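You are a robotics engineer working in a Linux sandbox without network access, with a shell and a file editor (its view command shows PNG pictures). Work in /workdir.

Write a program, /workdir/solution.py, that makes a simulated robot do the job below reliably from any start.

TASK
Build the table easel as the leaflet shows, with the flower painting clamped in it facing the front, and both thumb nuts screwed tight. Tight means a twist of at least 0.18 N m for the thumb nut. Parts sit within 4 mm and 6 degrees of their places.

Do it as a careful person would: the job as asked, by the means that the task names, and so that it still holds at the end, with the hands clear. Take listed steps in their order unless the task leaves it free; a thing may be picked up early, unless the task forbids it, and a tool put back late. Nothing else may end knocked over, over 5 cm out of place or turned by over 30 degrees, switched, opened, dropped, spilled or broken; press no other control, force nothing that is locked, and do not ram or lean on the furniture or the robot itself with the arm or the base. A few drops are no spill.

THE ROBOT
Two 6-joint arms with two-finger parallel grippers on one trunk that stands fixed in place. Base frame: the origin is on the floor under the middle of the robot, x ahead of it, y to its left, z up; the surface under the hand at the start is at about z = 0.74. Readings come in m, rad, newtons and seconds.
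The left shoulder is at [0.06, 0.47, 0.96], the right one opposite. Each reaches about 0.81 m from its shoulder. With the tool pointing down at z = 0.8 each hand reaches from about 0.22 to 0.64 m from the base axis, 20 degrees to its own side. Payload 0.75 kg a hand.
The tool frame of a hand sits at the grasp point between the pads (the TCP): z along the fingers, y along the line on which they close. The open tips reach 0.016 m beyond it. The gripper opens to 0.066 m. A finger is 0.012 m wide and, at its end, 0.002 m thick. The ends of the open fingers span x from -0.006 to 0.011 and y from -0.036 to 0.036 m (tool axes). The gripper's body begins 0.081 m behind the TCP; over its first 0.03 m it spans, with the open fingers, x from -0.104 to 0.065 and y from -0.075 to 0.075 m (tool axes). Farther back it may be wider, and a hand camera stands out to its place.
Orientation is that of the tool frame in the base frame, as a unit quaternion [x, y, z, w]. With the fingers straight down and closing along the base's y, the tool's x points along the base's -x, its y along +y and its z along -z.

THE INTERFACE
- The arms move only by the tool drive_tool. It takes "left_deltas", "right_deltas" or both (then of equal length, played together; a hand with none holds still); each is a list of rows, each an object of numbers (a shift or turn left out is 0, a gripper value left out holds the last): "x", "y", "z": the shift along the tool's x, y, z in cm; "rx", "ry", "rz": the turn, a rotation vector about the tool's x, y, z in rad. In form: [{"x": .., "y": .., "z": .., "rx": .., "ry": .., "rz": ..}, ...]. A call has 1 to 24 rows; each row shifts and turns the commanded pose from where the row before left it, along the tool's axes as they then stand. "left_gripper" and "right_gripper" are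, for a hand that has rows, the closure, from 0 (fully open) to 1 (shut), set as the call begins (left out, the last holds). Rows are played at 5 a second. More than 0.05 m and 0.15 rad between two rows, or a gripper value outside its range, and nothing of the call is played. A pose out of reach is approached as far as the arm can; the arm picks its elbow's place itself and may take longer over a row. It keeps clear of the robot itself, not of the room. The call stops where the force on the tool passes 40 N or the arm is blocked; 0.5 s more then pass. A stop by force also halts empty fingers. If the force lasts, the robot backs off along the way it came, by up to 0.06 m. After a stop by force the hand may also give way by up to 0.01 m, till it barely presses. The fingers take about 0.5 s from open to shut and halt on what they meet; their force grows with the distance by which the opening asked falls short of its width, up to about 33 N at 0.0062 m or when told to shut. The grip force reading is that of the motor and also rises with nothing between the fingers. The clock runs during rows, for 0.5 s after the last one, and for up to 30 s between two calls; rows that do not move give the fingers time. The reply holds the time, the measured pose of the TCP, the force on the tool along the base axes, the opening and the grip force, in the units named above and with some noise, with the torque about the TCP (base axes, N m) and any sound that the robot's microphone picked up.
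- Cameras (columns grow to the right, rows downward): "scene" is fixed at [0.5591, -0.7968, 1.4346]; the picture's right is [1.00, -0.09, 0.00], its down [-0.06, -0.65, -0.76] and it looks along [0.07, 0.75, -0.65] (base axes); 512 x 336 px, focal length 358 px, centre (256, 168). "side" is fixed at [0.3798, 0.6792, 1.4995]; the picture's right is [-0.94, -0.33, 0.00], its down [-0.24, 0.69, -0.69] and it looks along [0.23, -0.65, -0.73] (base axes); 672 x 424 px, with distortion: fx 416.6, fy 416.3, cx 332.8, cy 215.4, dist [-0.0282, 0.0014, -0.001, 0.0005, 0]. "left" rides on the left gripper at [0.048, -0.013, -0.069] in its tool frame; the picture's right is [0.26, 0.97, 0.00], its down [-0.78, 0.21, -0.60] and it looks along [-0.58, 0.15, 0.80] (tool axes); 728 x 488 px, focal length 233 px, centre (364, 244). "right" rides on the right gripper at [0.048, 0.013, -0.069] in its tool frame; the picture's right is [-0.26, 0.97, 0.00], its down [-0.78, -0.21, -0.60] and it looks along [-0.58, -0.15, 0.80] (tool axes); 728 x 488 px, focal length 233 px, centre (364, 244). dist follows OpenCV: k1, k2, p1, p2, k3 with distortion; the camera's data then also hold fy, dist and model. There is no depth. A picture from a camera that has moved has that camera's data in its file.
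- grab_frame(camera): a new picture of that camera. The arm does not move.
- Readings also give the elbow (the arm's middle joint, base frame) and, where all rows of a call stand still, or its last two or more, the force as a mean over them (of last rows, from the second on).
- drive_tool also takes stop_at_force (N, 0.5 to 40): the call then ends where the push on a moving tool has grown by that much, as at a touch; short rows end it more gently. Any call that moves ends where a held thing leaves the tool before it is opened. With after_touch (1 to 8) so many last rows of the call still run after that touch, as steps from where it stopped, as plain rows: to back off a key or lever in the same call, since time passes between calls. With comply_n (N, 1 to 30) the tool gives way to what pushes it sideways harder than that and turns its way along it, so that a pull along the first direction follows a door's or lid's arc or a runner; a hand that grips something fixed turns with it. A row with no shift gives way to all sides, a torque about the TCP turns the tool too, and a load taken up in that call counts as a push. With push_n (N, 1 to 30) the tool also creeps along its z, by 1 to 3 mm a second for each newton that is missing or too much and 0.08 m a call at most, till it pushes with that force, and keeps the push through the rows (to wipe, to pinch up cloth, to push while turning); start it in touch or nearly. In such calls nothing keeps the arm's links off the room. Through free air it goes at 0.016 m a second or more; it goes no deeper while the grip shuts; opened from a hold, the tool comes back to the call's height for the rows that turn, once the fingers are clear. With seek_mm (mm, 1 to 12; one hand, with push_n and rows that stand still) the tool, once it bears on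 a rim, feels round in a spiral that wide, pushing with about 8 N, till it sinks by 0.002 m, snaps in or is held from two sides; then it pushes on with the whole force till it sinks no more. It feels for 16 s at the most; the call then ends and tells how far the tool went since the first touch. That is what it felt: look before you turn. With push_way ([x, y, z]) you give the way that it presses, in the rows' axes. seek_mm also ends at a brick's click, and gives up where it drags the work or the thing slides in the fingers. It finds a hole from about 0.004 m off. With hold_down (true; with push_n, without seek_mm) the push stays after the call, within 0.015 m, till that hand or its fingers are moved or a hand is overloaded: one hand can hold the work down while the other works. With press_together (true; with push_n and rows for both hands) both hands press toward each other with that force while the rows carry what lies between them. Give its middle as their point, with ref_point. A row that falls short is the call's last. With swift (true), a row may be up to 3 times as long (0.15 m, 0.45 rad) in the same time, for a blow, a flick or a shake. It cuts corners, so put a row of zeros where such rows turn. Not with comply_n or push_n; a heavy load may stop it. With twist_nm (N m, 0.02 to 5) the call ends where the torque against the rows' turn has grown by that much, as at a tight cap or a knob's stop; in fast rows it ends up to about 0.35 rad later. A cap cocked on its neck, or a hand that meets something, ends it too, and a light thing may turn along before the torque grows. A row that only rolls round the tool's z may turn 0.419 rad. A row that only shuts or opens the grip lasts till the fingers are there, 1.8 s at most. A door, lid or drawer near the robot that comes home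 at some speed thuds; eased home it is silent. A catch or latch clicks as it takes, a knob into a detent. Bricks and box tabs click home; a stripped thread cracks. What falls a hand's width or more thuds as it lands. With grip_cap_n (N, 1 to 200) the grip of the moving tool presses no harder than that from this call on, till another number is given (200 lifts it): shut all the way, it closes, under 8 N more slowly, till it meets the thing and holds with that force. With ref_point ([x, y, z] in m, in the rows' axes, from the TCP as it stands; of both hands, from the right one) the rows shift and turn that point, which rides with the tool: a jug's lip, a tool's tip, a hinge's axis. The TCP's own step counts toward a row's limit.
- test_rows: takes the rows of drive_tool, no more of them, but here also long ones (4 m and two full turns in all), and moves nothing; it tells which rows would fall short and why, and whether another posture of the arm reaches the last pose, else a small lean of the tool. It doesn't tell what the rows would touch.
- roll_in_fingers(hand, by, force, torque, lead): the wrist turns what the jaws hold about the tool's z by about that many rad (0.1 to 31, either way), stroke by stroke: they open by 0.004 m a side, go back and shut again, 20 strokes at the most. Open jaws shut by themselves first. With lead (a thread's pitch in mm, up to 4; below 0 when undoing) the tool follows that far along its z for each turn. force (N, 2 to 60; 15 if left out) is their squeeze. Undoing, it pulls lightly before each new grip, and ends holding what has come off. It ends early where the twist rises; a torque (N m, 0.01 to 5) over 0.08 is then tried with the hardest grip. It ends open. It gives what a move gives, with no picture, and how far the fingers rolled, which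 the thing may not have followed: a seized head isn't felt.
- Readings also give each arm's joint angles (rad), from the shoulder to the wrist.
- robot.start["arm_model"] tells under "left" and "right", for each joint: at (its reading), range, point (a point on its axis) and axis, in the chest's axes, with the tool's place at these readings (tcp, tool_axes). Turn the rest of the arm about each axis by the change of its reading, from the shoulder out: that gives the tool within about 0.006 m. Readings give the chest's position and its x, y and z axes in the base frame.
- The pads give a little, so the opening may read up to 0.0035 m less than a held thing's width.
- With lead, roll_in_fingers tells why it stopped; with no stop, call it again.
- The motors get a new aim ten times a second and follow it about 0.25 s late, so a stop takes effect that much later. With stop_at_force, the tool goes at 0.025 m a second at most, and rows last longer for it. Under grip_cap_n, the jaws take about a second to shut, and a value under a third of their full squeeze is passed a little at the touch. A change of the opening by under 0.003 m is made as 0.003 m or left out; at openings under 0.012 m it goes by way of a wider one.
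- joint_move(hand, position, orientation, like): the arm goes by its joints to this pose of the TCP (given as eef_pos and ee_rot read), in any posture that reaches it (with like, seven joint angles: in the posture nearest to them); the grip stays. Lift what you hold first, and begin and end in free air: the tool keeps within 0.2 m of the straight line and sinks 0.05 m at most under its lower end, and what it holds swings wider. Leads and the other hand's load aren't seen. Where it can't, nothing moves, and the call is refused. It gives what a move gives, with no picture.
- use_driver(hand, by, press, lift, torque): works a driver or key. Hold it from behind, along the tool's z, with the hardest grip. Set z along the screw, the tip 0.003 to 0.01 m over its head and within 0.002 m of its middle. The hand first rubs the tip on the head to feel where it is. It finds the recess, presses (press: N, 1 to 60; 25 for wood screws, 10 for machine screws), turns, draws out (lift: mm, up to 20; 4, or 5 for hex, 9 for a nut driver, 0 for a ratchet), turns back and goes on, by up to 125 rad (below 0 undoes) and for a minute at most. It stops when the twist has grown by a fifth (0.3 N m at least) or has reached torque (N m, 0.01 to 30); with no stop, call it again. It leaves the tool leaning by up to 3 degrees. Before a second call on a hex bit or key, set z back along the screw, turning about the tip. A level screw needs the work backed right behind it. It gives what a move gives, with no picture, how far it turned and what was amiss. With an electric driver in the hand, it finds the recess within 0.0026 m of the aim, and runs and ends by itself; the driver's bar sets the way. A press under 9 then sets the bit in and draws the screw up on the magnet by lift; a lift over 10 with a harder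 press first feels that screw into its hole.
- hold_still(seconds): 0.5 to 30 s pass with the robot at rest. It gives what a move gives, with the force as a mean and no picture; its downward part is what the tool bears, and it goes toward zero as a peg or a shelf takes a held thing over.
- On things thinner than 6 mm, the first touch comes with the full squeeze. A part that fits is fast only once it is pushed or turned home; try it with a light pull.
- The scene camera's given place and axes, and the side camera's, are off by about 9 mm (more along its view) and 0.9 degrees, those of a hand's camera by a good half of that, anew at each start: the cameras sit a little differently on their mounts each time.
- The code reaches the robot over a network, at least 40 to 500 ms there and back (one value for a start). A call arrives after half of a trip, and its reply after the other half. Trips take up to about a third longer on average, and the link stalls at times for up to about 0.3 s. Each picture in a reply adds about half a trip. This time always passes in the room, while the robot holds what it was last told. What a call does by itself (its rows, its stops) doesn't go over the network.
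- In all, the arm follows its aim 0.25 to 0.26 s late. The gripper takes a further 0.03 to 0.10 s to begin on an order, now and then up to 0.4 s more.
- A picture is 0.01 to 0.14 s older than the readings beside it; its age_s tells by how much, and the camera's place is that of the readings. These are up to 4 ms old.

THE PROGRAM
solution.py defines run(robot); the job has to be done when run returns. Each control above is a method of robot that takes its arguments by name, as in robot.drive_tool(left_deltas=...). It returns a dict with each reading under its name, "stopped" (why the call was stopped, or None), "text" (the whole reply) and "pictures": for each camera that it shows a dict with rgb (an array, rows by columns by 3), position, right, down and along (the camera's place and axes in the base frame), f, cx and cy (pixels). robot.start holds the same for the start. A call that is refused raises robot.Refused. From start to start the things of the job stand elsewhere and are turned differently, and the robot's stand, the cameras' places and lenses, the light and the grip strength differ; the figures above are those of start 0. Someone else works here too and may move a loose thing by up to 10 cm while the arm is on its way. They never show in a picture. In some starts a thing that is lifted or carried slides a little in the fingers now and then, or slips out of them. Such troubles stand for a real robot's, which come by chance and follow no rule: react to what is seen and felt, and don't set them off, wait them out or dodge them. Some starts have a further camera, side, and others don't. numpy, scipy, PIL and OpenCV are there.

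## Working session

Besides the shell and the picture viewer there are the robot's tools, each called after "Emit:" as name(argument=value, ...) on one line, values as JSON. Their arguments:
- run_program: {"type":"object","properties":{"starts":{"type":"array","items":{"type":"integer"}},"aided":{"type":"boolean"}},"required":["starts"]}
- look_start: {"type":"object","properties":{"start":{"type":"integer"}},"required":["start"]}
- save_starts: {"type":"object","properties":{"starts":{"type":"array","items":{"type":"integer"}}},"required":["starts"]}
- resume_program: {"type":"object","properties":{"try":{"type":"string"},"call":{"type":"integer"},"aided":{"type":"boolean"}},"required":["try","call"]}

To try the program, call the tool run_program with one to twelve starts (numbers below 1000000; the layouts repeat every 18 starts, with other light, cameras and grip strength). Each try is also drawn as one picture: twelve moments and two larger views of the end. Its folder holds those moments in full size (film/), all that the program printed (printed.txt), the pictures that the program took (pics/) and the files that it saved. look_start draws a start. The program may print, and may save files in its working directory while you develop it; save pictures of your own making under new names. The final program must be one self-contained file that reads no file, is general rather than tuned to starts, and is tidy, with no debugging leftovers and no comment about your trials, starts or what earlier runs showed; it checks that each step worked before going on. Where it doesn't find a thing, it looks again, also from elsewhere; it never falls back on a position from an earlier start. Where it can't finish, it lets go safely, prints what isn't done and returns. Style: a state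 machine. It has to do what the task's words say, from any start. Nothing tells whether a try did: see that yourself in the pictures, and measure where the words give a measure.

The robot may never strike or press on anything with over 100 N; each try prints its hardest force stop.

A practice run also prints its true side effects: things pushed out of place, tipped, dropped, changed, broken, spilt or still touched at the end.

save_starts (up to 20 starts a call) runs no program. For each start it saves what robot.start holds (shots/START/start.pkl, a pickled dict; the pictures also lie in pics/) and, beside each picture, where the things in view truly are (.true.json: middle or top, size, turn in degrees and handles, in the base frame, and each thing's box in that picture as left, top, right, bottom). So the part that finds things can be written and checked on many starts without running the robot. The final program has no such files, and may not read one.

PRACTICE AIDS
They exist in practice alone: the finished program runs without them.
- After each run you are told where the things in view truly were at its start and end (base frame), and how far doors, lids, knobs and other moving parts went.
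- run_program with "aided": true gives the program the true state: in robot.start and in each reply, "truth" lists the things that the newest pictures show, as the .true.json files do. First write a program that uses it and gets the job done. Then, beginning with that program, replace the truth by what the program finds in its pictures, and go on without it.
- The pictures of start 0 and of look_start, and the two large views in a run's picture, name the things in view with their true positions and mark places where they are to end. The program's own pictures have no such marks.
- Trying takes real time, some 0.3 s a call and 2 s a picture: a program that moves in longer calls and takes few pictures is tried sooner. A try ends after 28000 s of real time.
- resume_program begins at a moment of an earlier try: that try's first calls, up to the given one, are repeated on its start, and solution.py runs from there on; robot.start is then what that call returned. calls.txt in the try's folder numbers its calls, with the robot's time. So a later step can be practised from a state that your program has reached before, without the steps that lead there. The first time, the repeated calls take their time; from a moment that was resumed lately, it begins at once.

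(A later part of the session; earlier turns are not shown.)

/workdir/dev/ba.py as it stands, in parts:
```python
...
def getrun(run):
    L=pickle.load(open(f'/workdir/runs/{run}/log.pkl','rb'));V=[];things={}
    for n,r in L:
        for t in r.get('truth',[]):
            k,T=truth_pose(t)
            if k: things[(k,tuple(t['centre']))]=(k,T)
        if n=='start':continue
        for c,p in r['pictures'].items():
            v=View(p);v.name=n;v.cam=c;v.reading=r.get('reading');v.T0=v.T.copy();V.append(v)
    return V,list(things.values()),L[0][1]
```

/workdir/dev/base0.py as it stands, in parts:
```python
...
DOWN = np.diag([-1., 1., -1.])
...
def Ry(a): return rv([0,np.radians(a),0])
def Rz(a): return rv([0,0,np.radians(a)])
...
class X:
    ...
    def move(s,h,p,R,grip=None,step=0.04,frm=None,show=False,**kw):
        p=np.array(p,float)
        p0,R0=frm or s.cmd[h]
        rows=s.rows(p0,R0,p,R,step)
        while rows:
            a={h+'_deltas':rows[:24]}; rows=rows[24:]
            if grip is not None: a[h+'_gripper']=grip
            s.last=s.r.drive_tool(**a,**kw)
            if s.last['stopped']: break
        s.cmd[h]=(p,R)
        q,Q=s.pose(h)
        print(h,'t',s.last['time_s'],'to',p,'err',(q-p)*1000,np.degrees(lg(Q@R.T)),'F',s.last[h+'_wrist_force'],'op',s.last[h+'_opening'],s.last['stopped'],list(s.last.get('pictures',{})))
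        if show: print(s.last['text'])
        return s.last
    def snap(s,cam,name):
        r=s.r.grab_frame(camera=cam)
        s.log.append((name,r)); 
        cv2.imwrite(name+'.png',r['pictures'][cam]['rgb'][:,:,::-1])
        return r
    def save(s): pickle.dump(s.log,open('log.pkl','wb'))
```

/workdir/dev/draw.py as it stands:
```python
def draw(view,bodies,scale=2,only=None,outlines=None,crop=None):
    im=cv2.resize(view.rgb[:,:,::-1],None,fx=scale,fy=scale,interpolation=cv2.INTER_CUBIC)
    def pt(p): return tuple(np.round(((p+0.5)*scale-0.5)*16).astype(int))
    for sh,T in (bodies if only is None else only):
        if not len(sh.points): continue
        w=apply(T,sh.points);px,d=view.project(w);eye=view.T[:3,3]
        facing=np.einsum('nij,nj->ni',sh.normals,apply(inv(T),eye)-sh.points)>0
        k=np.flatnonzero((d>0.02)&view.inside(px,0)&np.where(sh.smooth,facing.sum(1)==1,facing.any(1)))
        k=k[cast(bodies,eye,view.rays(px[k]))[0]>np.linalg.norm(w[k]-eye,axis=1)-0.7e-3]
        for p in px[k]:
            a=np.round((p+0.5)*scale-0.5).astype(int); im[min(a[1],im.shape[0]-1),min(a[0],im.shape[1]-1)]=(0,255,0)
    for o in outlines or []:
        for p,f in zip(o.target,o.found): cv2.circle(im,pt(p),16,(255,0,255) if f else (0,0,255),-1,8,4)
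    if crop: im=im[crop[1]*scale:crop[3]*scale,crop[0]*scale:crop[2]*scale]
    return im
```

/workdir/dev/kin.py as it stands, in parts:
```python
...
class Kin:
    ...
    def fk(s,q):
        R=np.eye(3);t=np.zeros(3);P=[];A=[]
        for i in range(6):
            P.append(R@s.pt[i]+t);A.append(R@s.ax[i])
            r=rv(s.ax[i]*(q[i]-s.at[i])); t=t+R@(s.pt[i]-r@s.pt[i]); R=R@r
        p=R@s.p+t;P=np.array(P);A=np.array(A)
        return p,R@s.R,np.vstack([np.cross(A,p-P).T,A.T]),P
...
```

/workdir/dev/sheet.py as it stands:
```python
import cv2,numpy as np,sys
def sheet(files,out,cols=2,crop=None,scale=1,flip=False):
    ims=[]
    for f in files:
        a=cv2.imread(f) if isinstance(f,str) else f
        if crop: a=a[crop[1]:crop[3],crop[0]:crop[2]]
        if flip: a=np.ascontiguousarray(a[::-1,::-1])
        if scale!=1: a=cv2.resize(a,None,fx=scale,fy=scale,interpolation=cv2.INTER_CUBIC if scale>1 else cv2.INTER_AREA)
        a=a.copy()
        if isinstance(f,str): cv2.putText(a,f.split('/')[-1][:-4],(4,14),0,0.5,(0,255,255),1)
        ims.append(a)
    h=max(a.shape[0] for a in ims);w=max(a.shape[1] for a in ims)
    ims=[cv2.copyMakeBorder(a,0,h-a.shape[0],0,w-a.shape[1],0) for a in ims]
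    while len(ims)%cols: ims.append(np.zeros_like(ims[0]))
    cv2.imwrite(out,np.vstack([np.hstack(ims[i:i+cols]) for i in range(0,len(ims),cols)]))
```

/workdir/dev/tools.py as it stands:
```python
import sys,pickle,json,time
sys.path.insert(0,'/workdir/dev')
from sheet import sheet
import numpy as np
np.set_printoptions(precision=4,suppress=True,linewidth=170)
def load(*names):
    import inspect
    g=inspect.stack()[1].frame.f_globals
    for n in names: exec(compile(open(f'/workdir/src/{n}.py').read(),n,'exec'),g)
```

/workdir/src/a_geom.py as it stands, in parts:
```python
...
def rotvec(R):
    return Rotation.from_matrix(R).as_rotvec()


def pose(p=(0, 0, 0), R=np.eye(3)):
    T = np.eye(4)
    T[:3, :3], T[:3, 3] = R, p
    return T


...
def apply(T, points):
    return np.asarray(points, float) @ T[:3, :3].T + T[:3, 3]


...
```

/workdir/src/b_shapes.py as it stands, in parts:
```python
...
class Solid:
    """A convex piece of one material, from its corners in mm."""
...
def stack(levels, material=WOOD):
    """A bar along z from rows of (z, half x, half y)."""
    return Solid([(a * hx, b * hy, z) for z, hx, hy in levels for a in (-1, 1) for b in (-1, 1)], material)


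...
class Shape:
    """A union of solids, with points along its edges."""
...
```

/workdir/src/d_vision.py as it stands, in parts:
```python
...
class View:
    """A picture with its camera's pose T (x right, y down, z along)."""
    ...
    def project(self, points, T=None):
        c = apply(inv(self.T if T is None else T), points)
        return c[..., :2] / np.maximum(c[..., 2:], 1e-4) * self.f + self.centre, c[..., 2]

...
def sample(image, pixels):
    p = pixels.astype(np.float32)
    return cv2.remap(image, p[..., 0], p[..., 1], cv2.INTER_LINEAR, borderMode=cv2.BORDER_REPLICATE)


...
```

View /workdir/v/a.png

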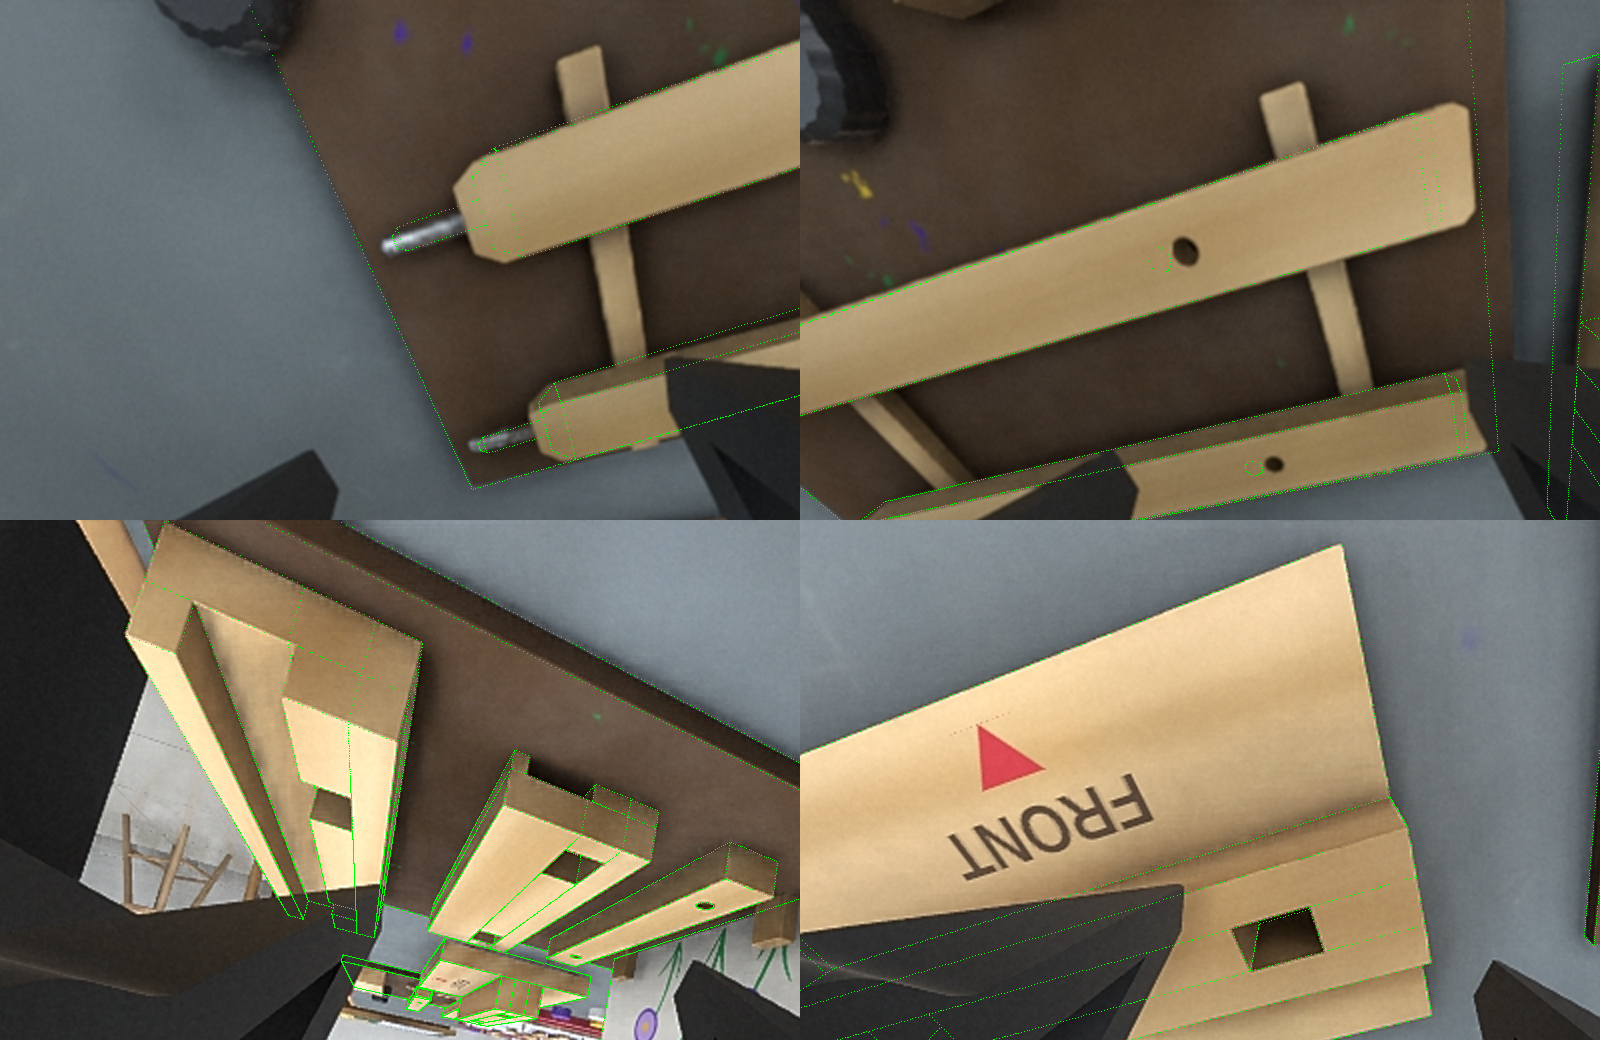

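```bash
cd /workdir/dev
cat > t3.py <<'EOF'
from tools import *
load('a_geom')
from kin import Kin
D=pickle.load(open('ba1.pkl','rb'))
for run in('007_start7','007_start25'):
    start=pickle.load(open(f'/workdir/runs/{run}/log.pkl','rb'))[0][1]
    for h in('right','left'):
        K=Kin(start['arm_model'][h]);V=[v for v in D['V'] if v['run']==run and v['cam']==h and v['med']<0.27 and v['n']>300]
        A=[];E=[];prev=None;fk=[]
        for v in V:
            r=v['reading'];q=np.array(r[h+'_joint angles'])[[0,1,3,4,5,6]];p,R,J,P=K.fk(q)
            Tt=pose(r[h+'_eef_pos'],Rotation.from_quat(r[h+'_ee_rot']).as_matrix());fk.append(gap(Tt,pose(p,R)))
            c=v['T0'][:3,3];ax=J[3:].T;Jc=np.vstack([np.cross(ax,c-P).T,ax.T]);Rc=v['T0'][:3,:3]
            M=np.zeros((6,6));M[:3,:3]=Rc;M[3:,3:]=Rc
            # gravity torques
            cm=[(P[1]+P[2])/2,(P[2]+P[4])/2,P[4]+(p-P[4])*0.4+R[:,0]*-0.01];ms=[0.8,0.7,0.9];fr=[1,3,5]
            tau=np.array([sum(m*9.81*ax[j]@np.cross(cc-P[j],-Z) for cc,m,f in zip(cm,ms,fr) if j<=f) for j in range(6)])
            v['tau']=tau;v['q']=q;v['J']=Jc;v['M']=M;v['P']=P;v['ax']=ax
            E.append(gap(v['T'],v['T0']))
        E=np.array(E);fk=np.array(fk)
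        print(run,h,len(V),'fk dev',np.abs(fk).max(0)*[1e3,1e3,1e3,57,57,57]);print('  raw rms',np.sqrt((E**2).mean(0))*[1e3,1e3,1e3,57,57,57])
        W=np.array([1e3]*3+[200]*3)
        for name,f in (('off+mount',lambda v:np.c_[v['J'],v['M']]),('+flex',lambda v:np.c_[v['J'],v['M'],v['J'][:,1:5]*v['tau'][1:5]]),('+flex+sign',lambda v:np.c_[v['J'],v['M'],v['J'][:,1:5]*v['tau'][1:5],v['J'][:,3:5]*np.tanh(v['tau'][3:5]/0.1)]),('+gain',lambda v:np.c_[v['J'],v['M'],v['J'][:,1:5]*v['tau'][1:5],v['J']*v['q']])):
            A=np.vstack([f(v)*W[:,None] for v in V]);b=(E*W).ravel();x=np.linalg.solve(A.T@A+np.eye(A.shape[1])*100,A.T@b);r=(b-A@x).reshape(-1,6)/W
            print('  ',name,'rms',np.sqrt((r**2).mean(0))*[1e3,1e3,1e3,57,57,57],'\n        dq',x[:6]*57,'mount',x[6:9]*1e3,x[9:12]*57,'rest',x[12:]*57)
EOF
python3 t3.py
```

```text
007_start7 right 9 fk dev [0.4942 0.3583 0.7376 0.1028 0.099  0.0757]
  raw rms [ 6.8073 10.488   7.6103  1.5802  1.1719  0.7604]
   off+mount rms [0.6763 1.4496 0.562  0.0737 0.1145 0.0759] 
        dq [ 0.9692  0.2462 -0.2253 -2.7037 -0.3543  0.9158] mount [ 8.0591 -2.5302  8.5175] [ 0.2879 -0.3771  1.0241] rest []
   +flex rms [0.5919 1.385  0.6808 0.0613 0.0962 0.0864] 
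        dq [ 0.9731  0.3622  0.2413 -2.6881 -0.3525  1.0918] mount [ 7.8569 -2.4971  8.5692] [ 0.2521 -0.2644  0.878 ] rest [-0.014  -0.1413  0.2555  0.2649]
   +flex+sign rms [0.6139 1.3454 0.7027 0.0658 0.095  0.0935] 
        dq [ 0.9746  0.3612  0.2692 -2.6855 -0.3747  1.0641] mount [ 7.927  -2.4958  8.5738] [ 0.2501 -0.2697  0.9185] rest [-0.0137 -0.1501  0.606   0.0304 -0.1052  0.1177]
   +gain rms [0.5643 1.0627 0.5226 0.0487 0.0964 0.1156] 
        dq [ 0.7074 -1.3364  1.3438 -2.6552 -0.2384  0.8236] mount [ 8.0857 -3.0455  9.3126] [ 0.2734 -0.3975  1.0515] rest [ 0.3251 -0.4293 -0.3118  0.3077  0.3608 -1.7491 -0.0709 -0.3154  0.017  -0.0144]
007_start7 left 24 fk dev [0.5875 0.7215 0.518  0.1583 0.1434 0.1669]
  raw rms [3.3005 3.4669 1.004  1.4803 0.8783 1.3633]
   off+mount rms [0.9237 0.8768 0.5401 0.1662 0.1295 0.1092] 
        dq [ 0.7406  0.0734  0.0351 -1.7405 -0.4048  1.0289] mount [-1.4367 -0.7013 -2.5988] [ 0.1891 -0.409   0.9158] rest []
   +flex rms [0.8038 0.8502 0.634  0.146  0.1516 0.1106] 
        dq [ 0.7354 -0.0817  0.4281 -1.7279 -0.3961  1.0277] mount [-1.4482 -0.7815 -2.3681] [ 0.185  -0.4156  0.9224] rest [ 0.0207 -0.1208  0.1106  0.2966]
   +flex+sign rms [0.8032 0.8538 0.6337 0.1449 0.1499 0.1112] 
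        dq [ 0.7359 -0.0795  0.4322 -1.7322 -0.3999  1.0353] mount [-1.4493 -0.7612 -2.3616] [ 0.1772 -0.4224  0.9254] rest [ 0.0205 -0.1216 -0.0872  0.2498  0.0603  0.0214]
   +gain rms [0.5777 0.7691 0.4455 0.1535 0.1446 0.116 ] 
        dq [ 0.6881 -1.5568  0.0919 -1.7403 -0.4827  0.8612] mount [-1.6754 -1.0647 -2.0598] [ 0.2037 -0.3211  0.79  ] rest [ 0.3172 -0.1954 -0.0983  0.3218  0.0798 -1.2521  0.3076 -0.115   0.1617 -0.0164]
007_start25 right 21 fk dev [0.5871 0.7886 0.9549 0.1512 0.1589 0.1492]
  raw rms [6.0733 5.8369 3.8069 1.5521 1.316  1.0069]
   off+mount rms [0.3859 0.3188 0.4285 0.1002 0.0772 0.0465] 
        dq [ 0.9546  0.0064  0.0847 -2.7601 -0.3348  0.7072] mount [-4.1155 -4.4404 -1.6374] [ 0.3723 -0.4354  0.7502] rest []
   +flex rms [0.3833 0.312  0.4509 0.0827 0.06   0.0566] 
        dq [ 0.9578 -0.0741  0.2527 -2.7569 -0.3558  0.7139] mount [-4.1335 -4.4829 -1.4765] [ 0.3611 -0.4348  0.7421] rest [ 0.0076 -0.0445  0.2984  0.1887]
   +flex+sign rms [0.3837 0.3117 0.4512 0.0815 0.0606 0.0564] 
        dq [ 0.9584 -0.0734  0.2566 -2.7622 -0.3631  0.7417] mount [-4.1481 -4.47   -1.4745] [ 0.3567 -0.4157  0.7235] rest [ 0.0076 -0.0453  0.1847  0.1298  0.0323  0.0268]
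   +gain rms [0.3418 0.243  0.4347 0.0749 0.0623 0.057 ] 
        dq [ 0.9422 -0.7356  1.0006 -2.7523 -0.2626  0.6088] mount [-4.0646 -4.5217 -1.4498] [ 0.3794 -0.5085  0.8169] rest [ 0.1416 -0.1972  0.2242  0.1066  0.0188 -0.6765 -0.1273 -0.0457 -0.1032 -0.0156]
007_start25 left 22 fk dev [0.5123 0.7406 0.8889 0.1443 0.1085 0.0869]
  raw rms [6.6327 3.6786 4.4439 1.0374 1.0175 0.9808]
   off+mount rms [0.7419 0.8798 0.5983 0.1432 0.1349 0.108 ] 
        dq [ 0.6784 -0.0208  0.1548 -1.7509 -0.4306 -1.3818] mount [-2.7033 -1.2284 -8.346 ] [-0.2287  0.9153 -1.7065] rest []
   +flex rms [0.6495 0.8573 0.6394 0.1295 0.1427 0.1089] 
        dq [ 0.6751 -0.2526  0.478  -1.7439 -0.4237 -1.2929] mount [-2.653  -1.3126 -8.1052] [-0.2277  0.8606 -1.6301] rest [ 0.0317 -0.0954  0.1394  0.2101]
   +flex+sign rms [0.6464 0.8554 0.6405 0.1326 0.1352 0.1108] 
        dq [ 0.6766 -0.246   0.4914 -1.7528 -0.4354 -1.1682] mount [-2.5743 -1.2553 -8.0805] [-0.2531  0.7779 -1.541 ] rest [ 0.0312 -0.0985 -0.1608  0.0004  0.0953  0.092 ]
   +gain rms [0.5075 0.7671 0.4766 0.1361 0.1419 0.1163] 
        dq [ 0.6004 -1.5311  0.0639 -1.7499 -0.3994 -1.1844] mount [-2.67   -1.6041 -7.694 ] [-0.1838  0.7875 -1.529 ] rest [ 0.2804 -0.1206 -0.1511  0.0813  0.1277 -1.0277  0.2705 -0.0937  0.0582  0.0008]
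```

```bash
cd /workdir
sed -i "s/        print(h,'t'/        if show: print(h,'t'/" dev/base0.py
cat > dev/e1.py <<'EOF'
def run(robot):
    x=X(robot)
    i=0
    def go(h,p,R,grip=None,cams=None):
        nonlocal i
        x.move(h,p,R,frm=x.pose(h),grip=grip)
        if grip is not None: x.last=robot.drive_tool(**{h+'_deltas':[{}]*3})
        for c in cams or []:
            r=x.snap(c,'a%d'%i); r['reading']=x.last; i+=1
    x.log.append(('start',robot.start))
    go('left',[0.35,0.3,1.05],DOWN)
    go('right',[0.33,-0.25,1.05],DOWN)
    L=Rz(-70)@Ry(-70)@DOWN
    go('left',[0.33,0.0,1.13],L)
    for a in (0,30,60,90,120,150,180):
        go('right',[0.36,-0.15,1.05],Rz(a)@DOWN,cams=['left'])
    go('right',[0.36,-0.15,1.05],Rz(90)@DOWN,grip=1.0,cams=['left','right'])
    go('right',[0.36,-0.15,1.05],Rz(0)@DOWN,grip=1.0,cams=['left'])
    for a in (-30,-60,-90):
        go('right',[0.36,-0.15,1.05],Rz(a)@DOWN,grip=0.0,cams=['left'])
    go('left',[0.35,0.3,1.05],DOWN)
    go('right',[0.45,-0.3,1.05],DOWN)
    go('right',[0.55,-0.3,1.15],Ry(-90)@DOWN)
    go('left',[0.45,0.3,1.05],DOWN)
    go('left',[0.55,0.3,1.15],Ry(-90)@DOWN)
    for g in (0,0.25,0.5,0.75,1.0):
        go('right',[0.55,-0.3,1.15],Ry(-90)@DOWN,grip=g,cams=['right'])
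        go('left',[0.55,0.3,1.15],Ry(-90)@DOWN,grip=g,cams=['left'])
        print(g,x.last['left_opening'],x.last['right_opening'])
    x.save()
EOF
cat dev/base0.py dev/e1.py > solution.py
```

```text
(no output)
```

Emit:
run_program(starts=[25])

```text
start 25: the program ran to its end; ended at 79 s after 68 calls; force stops 0; side effects: none; picture: runs/008_start25/film.png
truly, at the start (base frame, m): easel upright middle [0.437, -0.217, 0.763], turned -179.0 degrees; stop pin middle [0.34, -0.133, 0.767], turned 177.0 degrees; easel upright middle [0.501, -0.216, 0.763], turned -179.0 degrees; stop pin middle [0.556, -0.184, 0.757], turned 32.0 degrees; easel ledge middle [0.349, 0.332, 0.761], turned -91.0 degrees; flower painting middle [0.545, 0.328, 0.808], turned -91.0 degrees; canvas clamp middle [0.43, 0.331, 0.757], turned -91.0 degrees; head rail middle [0.496, 0.329, 0.755], turned -91.0 degrees; thumb nut middle [0.382, -0.23, 0.756], turned 49.0 degrees; thumb nut middle [0.381, -0.357, 0.756], turned -18.0 degrees; upright board middle [0.429, -0.217, 0.754], turned -89.0 degrees; easel base middle [0.494, 0.045, 0.765], turned -90.0 degrees; rail board middle [0.44, 0.33, 0.754], turned -91.0 degrees; violet bottle cap middle [0.631, -0.084, 0.746], turned -21.0 degrees; violet print cap middle [0.659, 0.185, 0.746], turned -90.0 degrees; cork ring middle [0.644, 0.275, 0.744], turned 90.0 degrees
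truly, at the end (base frame, m): easel upright middle [0.437, -0.217, 0.763], turned -179.0 degrees; stop pin middle [0.34, -0.133, 0.767], turned 177.0 degrees; easel upright middle [0.501, -0.216, 0.763], turned -179.0 degrees; stop pin middle [0.556, -0.184, 0.757], turned 32.0 degrees; easel ledge middle [0.349, 0.332, 0.761], turned -91.0 degrees; flower painting middle [0.545, 0.328, 0.808], turned -91.0 degrees; canvas clamp middle [0.43, 0.331, 0.757], turned -91.0 degrees; head rail middle [0.496, 0.329, 0.755], turned -91.0 degrees; thumb nut middle [0.382, -0.23, 0.756], turned 49.0 degrees; thumb nut middle [0.381, -0.357, 0.756], turned -18.0 degrees; cork ring middle [0.644, 0.275, 0.744], turned 90.0 degrees; rail board middle [0.44, 0.33, 0.754], turned -91.0 degrees; cork ring middle [0.659, 0.355, 0.744], turned 90.0 degrees; roller core middle [0.769, 0.365, 0.804], turned -90.0 degrees; violet print cap middle [0.659, 0.185, 0.746], turned -90.0 degrees; upright board middle [0.429, -0.217, 0.754], turned -89.0 degrees
0 0.066 0.0657
0.25 0.0502 0.0498
0.5 0.033 0.0327
0.75 0.0172 0.0168
1.0 0.0 0.0
```

```bash
cd /workdir/dev && python3 -c "
from sheet import *
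import numpy as np,cv2
g=lambda i:(255*(cv2.imread(f'/workdir/runs/008_start25/a{i}.png')/255.)**0.6).astype(np.uint8)
sheet([g(i) for i in (0,1,3,4,6,12)],'/workdir/v/a.png',cols=2,flip=True)
"
```

```text
(no output)
```

View /workdir/v/a.png

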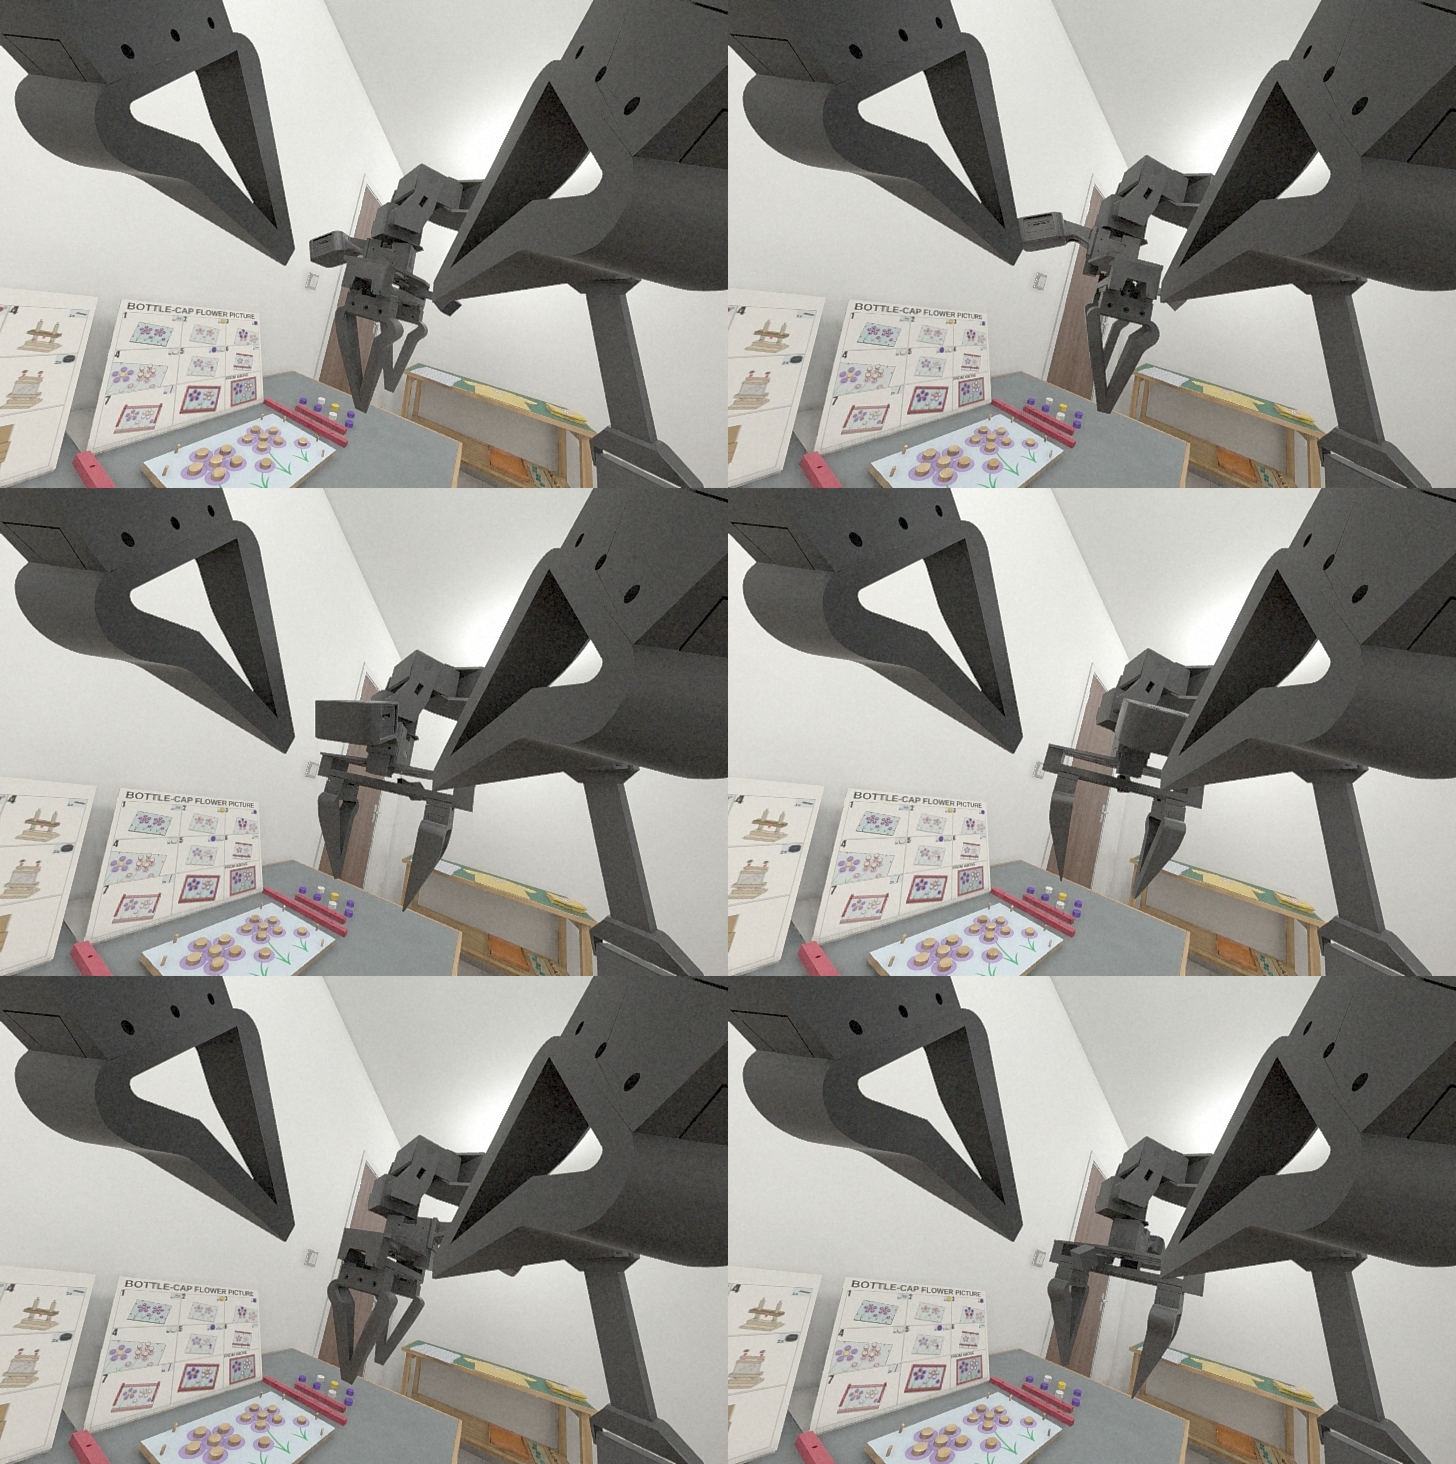

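```bash
cd /workdir/dev && cat > t4.py <<'EOF'
from tools import *
load('a_geom','b_shapes','d_vision')
from kin import Kin
L=pickle.load(open('/workdir/runs/008_start25/log.pkl','rb'));start=L[0][1];L=dict(L[1:])
cal={'right':(np.array([0.9546,0.0064,0.0847,-2.7601,-0.3348,0.7072])/57,np.r_[np.array([-4.1155,-4.4404,-1.6374])/1e3,np.array([0.3723,-0.4354,0.7502])/57]),
'left':(np.array([0.6784,-0.0208,0.1548,-1.7509,-0.4306,-1.3818])/57,np.r_[np.array([-2.7033,-1.2284,-8.346])/1e3,np.array([-0.2287,0.9153,-1.7065])/57])}
def corr(r,h):
    K=Kin(start['arm_model'][h]);q=np.array(r[h+'_joint angles'])[[0,1,3,4,5,6]]
    return pose(*K.fk(q+cal[h][0])[:2])@inv(pose(*K.fk(q)[:2]))
def view(n):
    r=L[n];h=list(r['pictures'])[0];v=View(r['pictures'][h]);m=cal[h][1]
    v.T=corr(r['reading'],h)@v.T@pose(m[:3],rot(m[3:]));return v
def tool(n,h='right'):
    r=L[n]['reading'];return corr(r,h)@pose(r[h+'_eef_pos'],Rotation.from_quat(r[h+'_ee_rot']).as_matrix())
def rect(n,axis,c,ur=(-115,85),zr=(-160,25),s=3.5):
    v=view(n);T=tool(n);u,z=np.meshgrid(np.arange(*ur,1/s),np.arange(*zr,1/s))
    P=np.stack([u,u*0+c,z],-1) if axis=='x' else np.stack([u*0+c,u,z],-1)
    px=v.project(apply(T,P*MM))[0];im=(255*(sample(v.rgb[:,:,::-1].copy(),px)/255.)**0.6).astype(np.uint8)
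    for a in range(-200,200,10):
        for b in range(-200,200,10):
            cv2.circle(im,(int((a-ur[0])*s),int((b-zr[0])*s)),2 if a%50==0 and b%50==0 else 1,(0,0,255) if a==0 or b==0 else (255,128,0),-1)
    cv2.putText(im,f'{n} {axis} {c} eye {np.round(apply(inv(T),v.T[:3,3])*1000)}',(5,15),0,0.5,(0,0,255))
    return im
if __name__=='__main__':
    sheet([rect('a1','x',35),rect('a0','x',0),rect('a3','y',-5,(-100,100)),rect('a12','y',5,(-100,100))],'/workdir/v/a.png')
EOF
python3 t4.py
```

```text
(no output)
```

View /workdir/v/a.png

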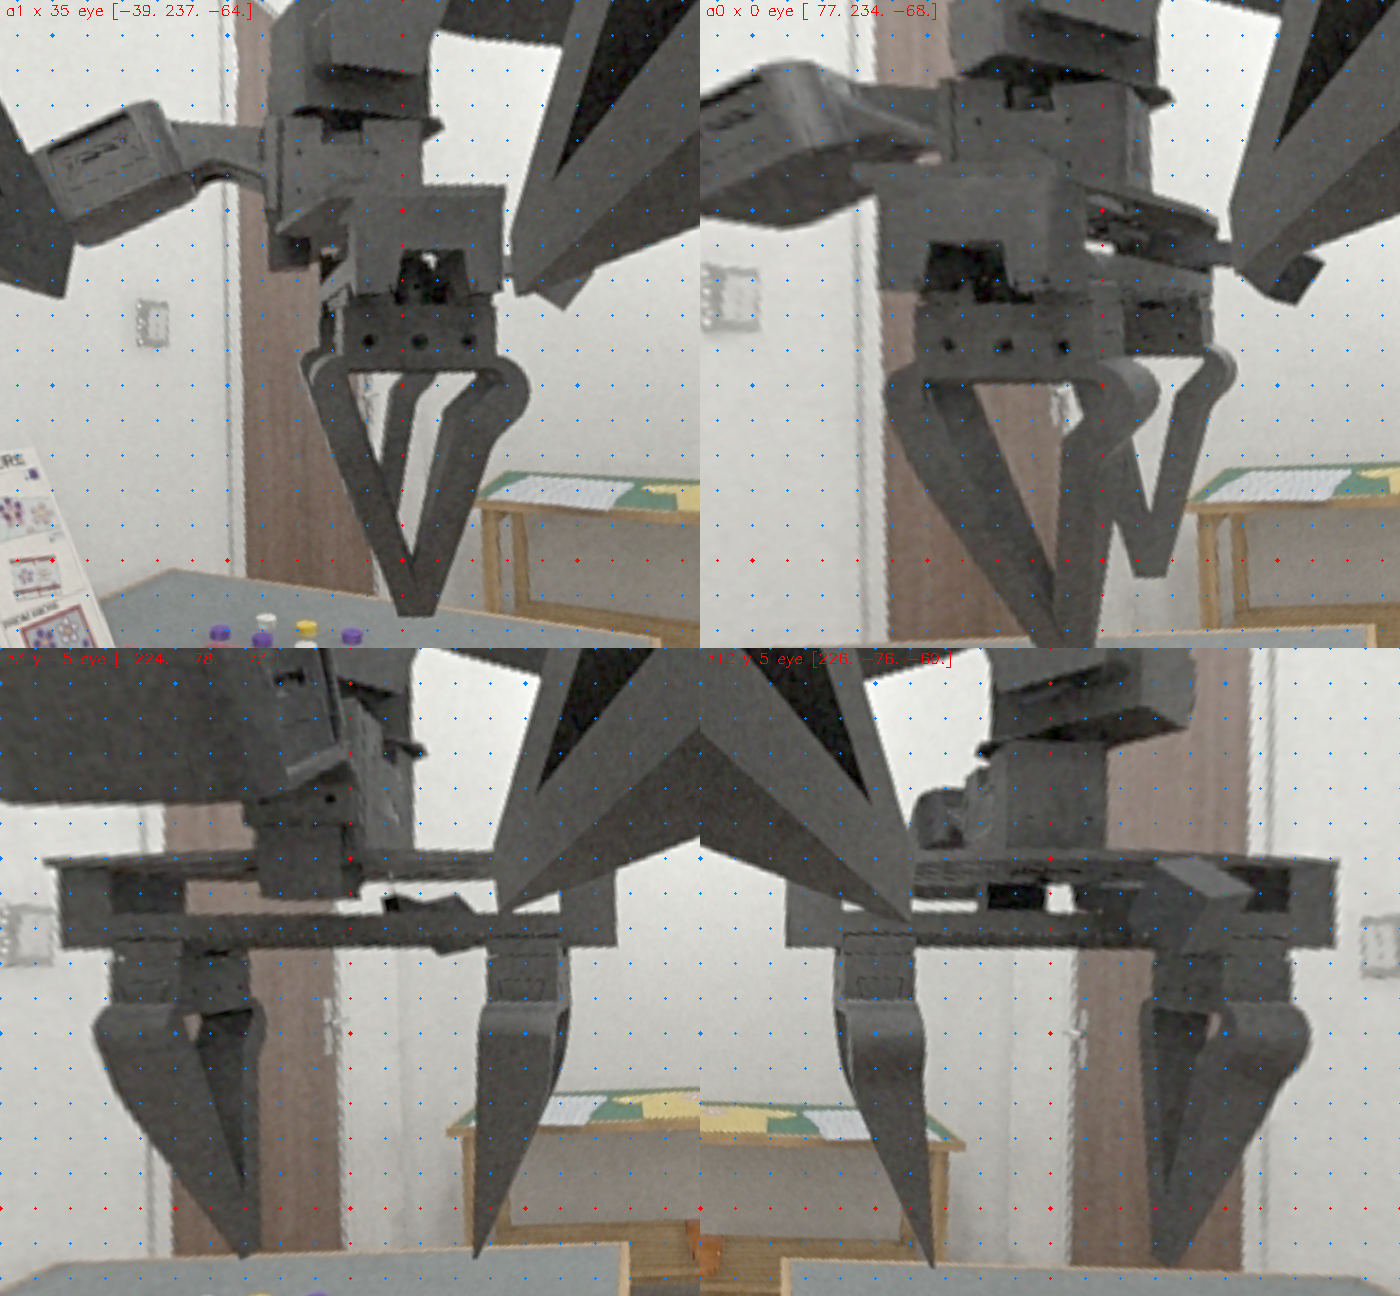

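```bash
cd /workdir/dev
cat > t5.py <<'EOF'
from t4 import *
exec(open('/workdir/dev/draw.py').read())
for run in ('007_start25',):
    LL=pickle.load(open(f'/workdir/runs/{run}/log.pkl','rb'))
    for h in('left','right'):
        D=[]
        for n,r in LL[1:]:
            if h in r['pictures']:
                v=View(r['pictures'][h]);rr=r['reading'];T=inv(pose(rr[h+'_eef_pos'],Rotation.from_quat(rr[h+'_ee_rot']).as_matrix()))@v.T
                D.append(np.r_[T[:3,3]*1000,rotvec(T[:3,:3])/DEG])
        print(h,np.mean(D,0),np.std(D,0))
F=dict(zt=15.5,xt0=-1.5,xt1=9,yt=2,xr0=-16.5,xr1=24.5,yi=2.3,yo=17,yi1=2.3,yo1=17,y0=0.0)
def fingers(F,op):
    S=[]
    for s in(-1,1):
        o=op*500+F['y0']
        S.append(Solid([(x,s*(o+y),F['zt']) for x in(F['xt0'],F['xt1']) for y in(0,F['yt'])]+[(F['xr0'],s*(o+F['yi']),-30),(F['xr0'],s*(o+F['yo']),-30),(F['xr1'],s*(o+F['yi1']),-30),(F['xr1'],s*(o+F['yo1']),-30)],BLACK))
        S.append(Solid([(x,s*(o+y),z) for z,xs,ys in((-24,(-15.5,23.5),(1.5,16)),(-40,(-22,35),(2,24)),(-58,(-26,37),(2,26)),(-76,(-20,28),(0,26))) for x in xs for y in ys],BLACK,False))
    return Shape(S,0.5*MM)
if __name__=='__main__':
    ims=[]
    for n in('a13','a14','a17','a22'):
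        v=view(n);h=list(L[n]['pictures'])[0];T=tool(n,h);v.rgb=(255*(v.rgb/255.)**0.6).astype(np.uint8)
        ims.append(draw(v,[(fingers(F,L[n]['reading'][h+'_opening']),T)],1))
    sheet(ims,'/workdir/v/a.png')
EOF
python3 t5.py
```

```text
left [ 47.6488 -12.7537 -69.661  -31.0739 -23.9705  72.4949] [0.571  0.5135 0.5805 0.1278 0.1401 0.1352]
right [ 47.4377  12.7918 -68.7008 -25.6704 -33.36   100.8643] [0.4098 0.6421 0.3506 0.156  0.1297 0.2051]
```

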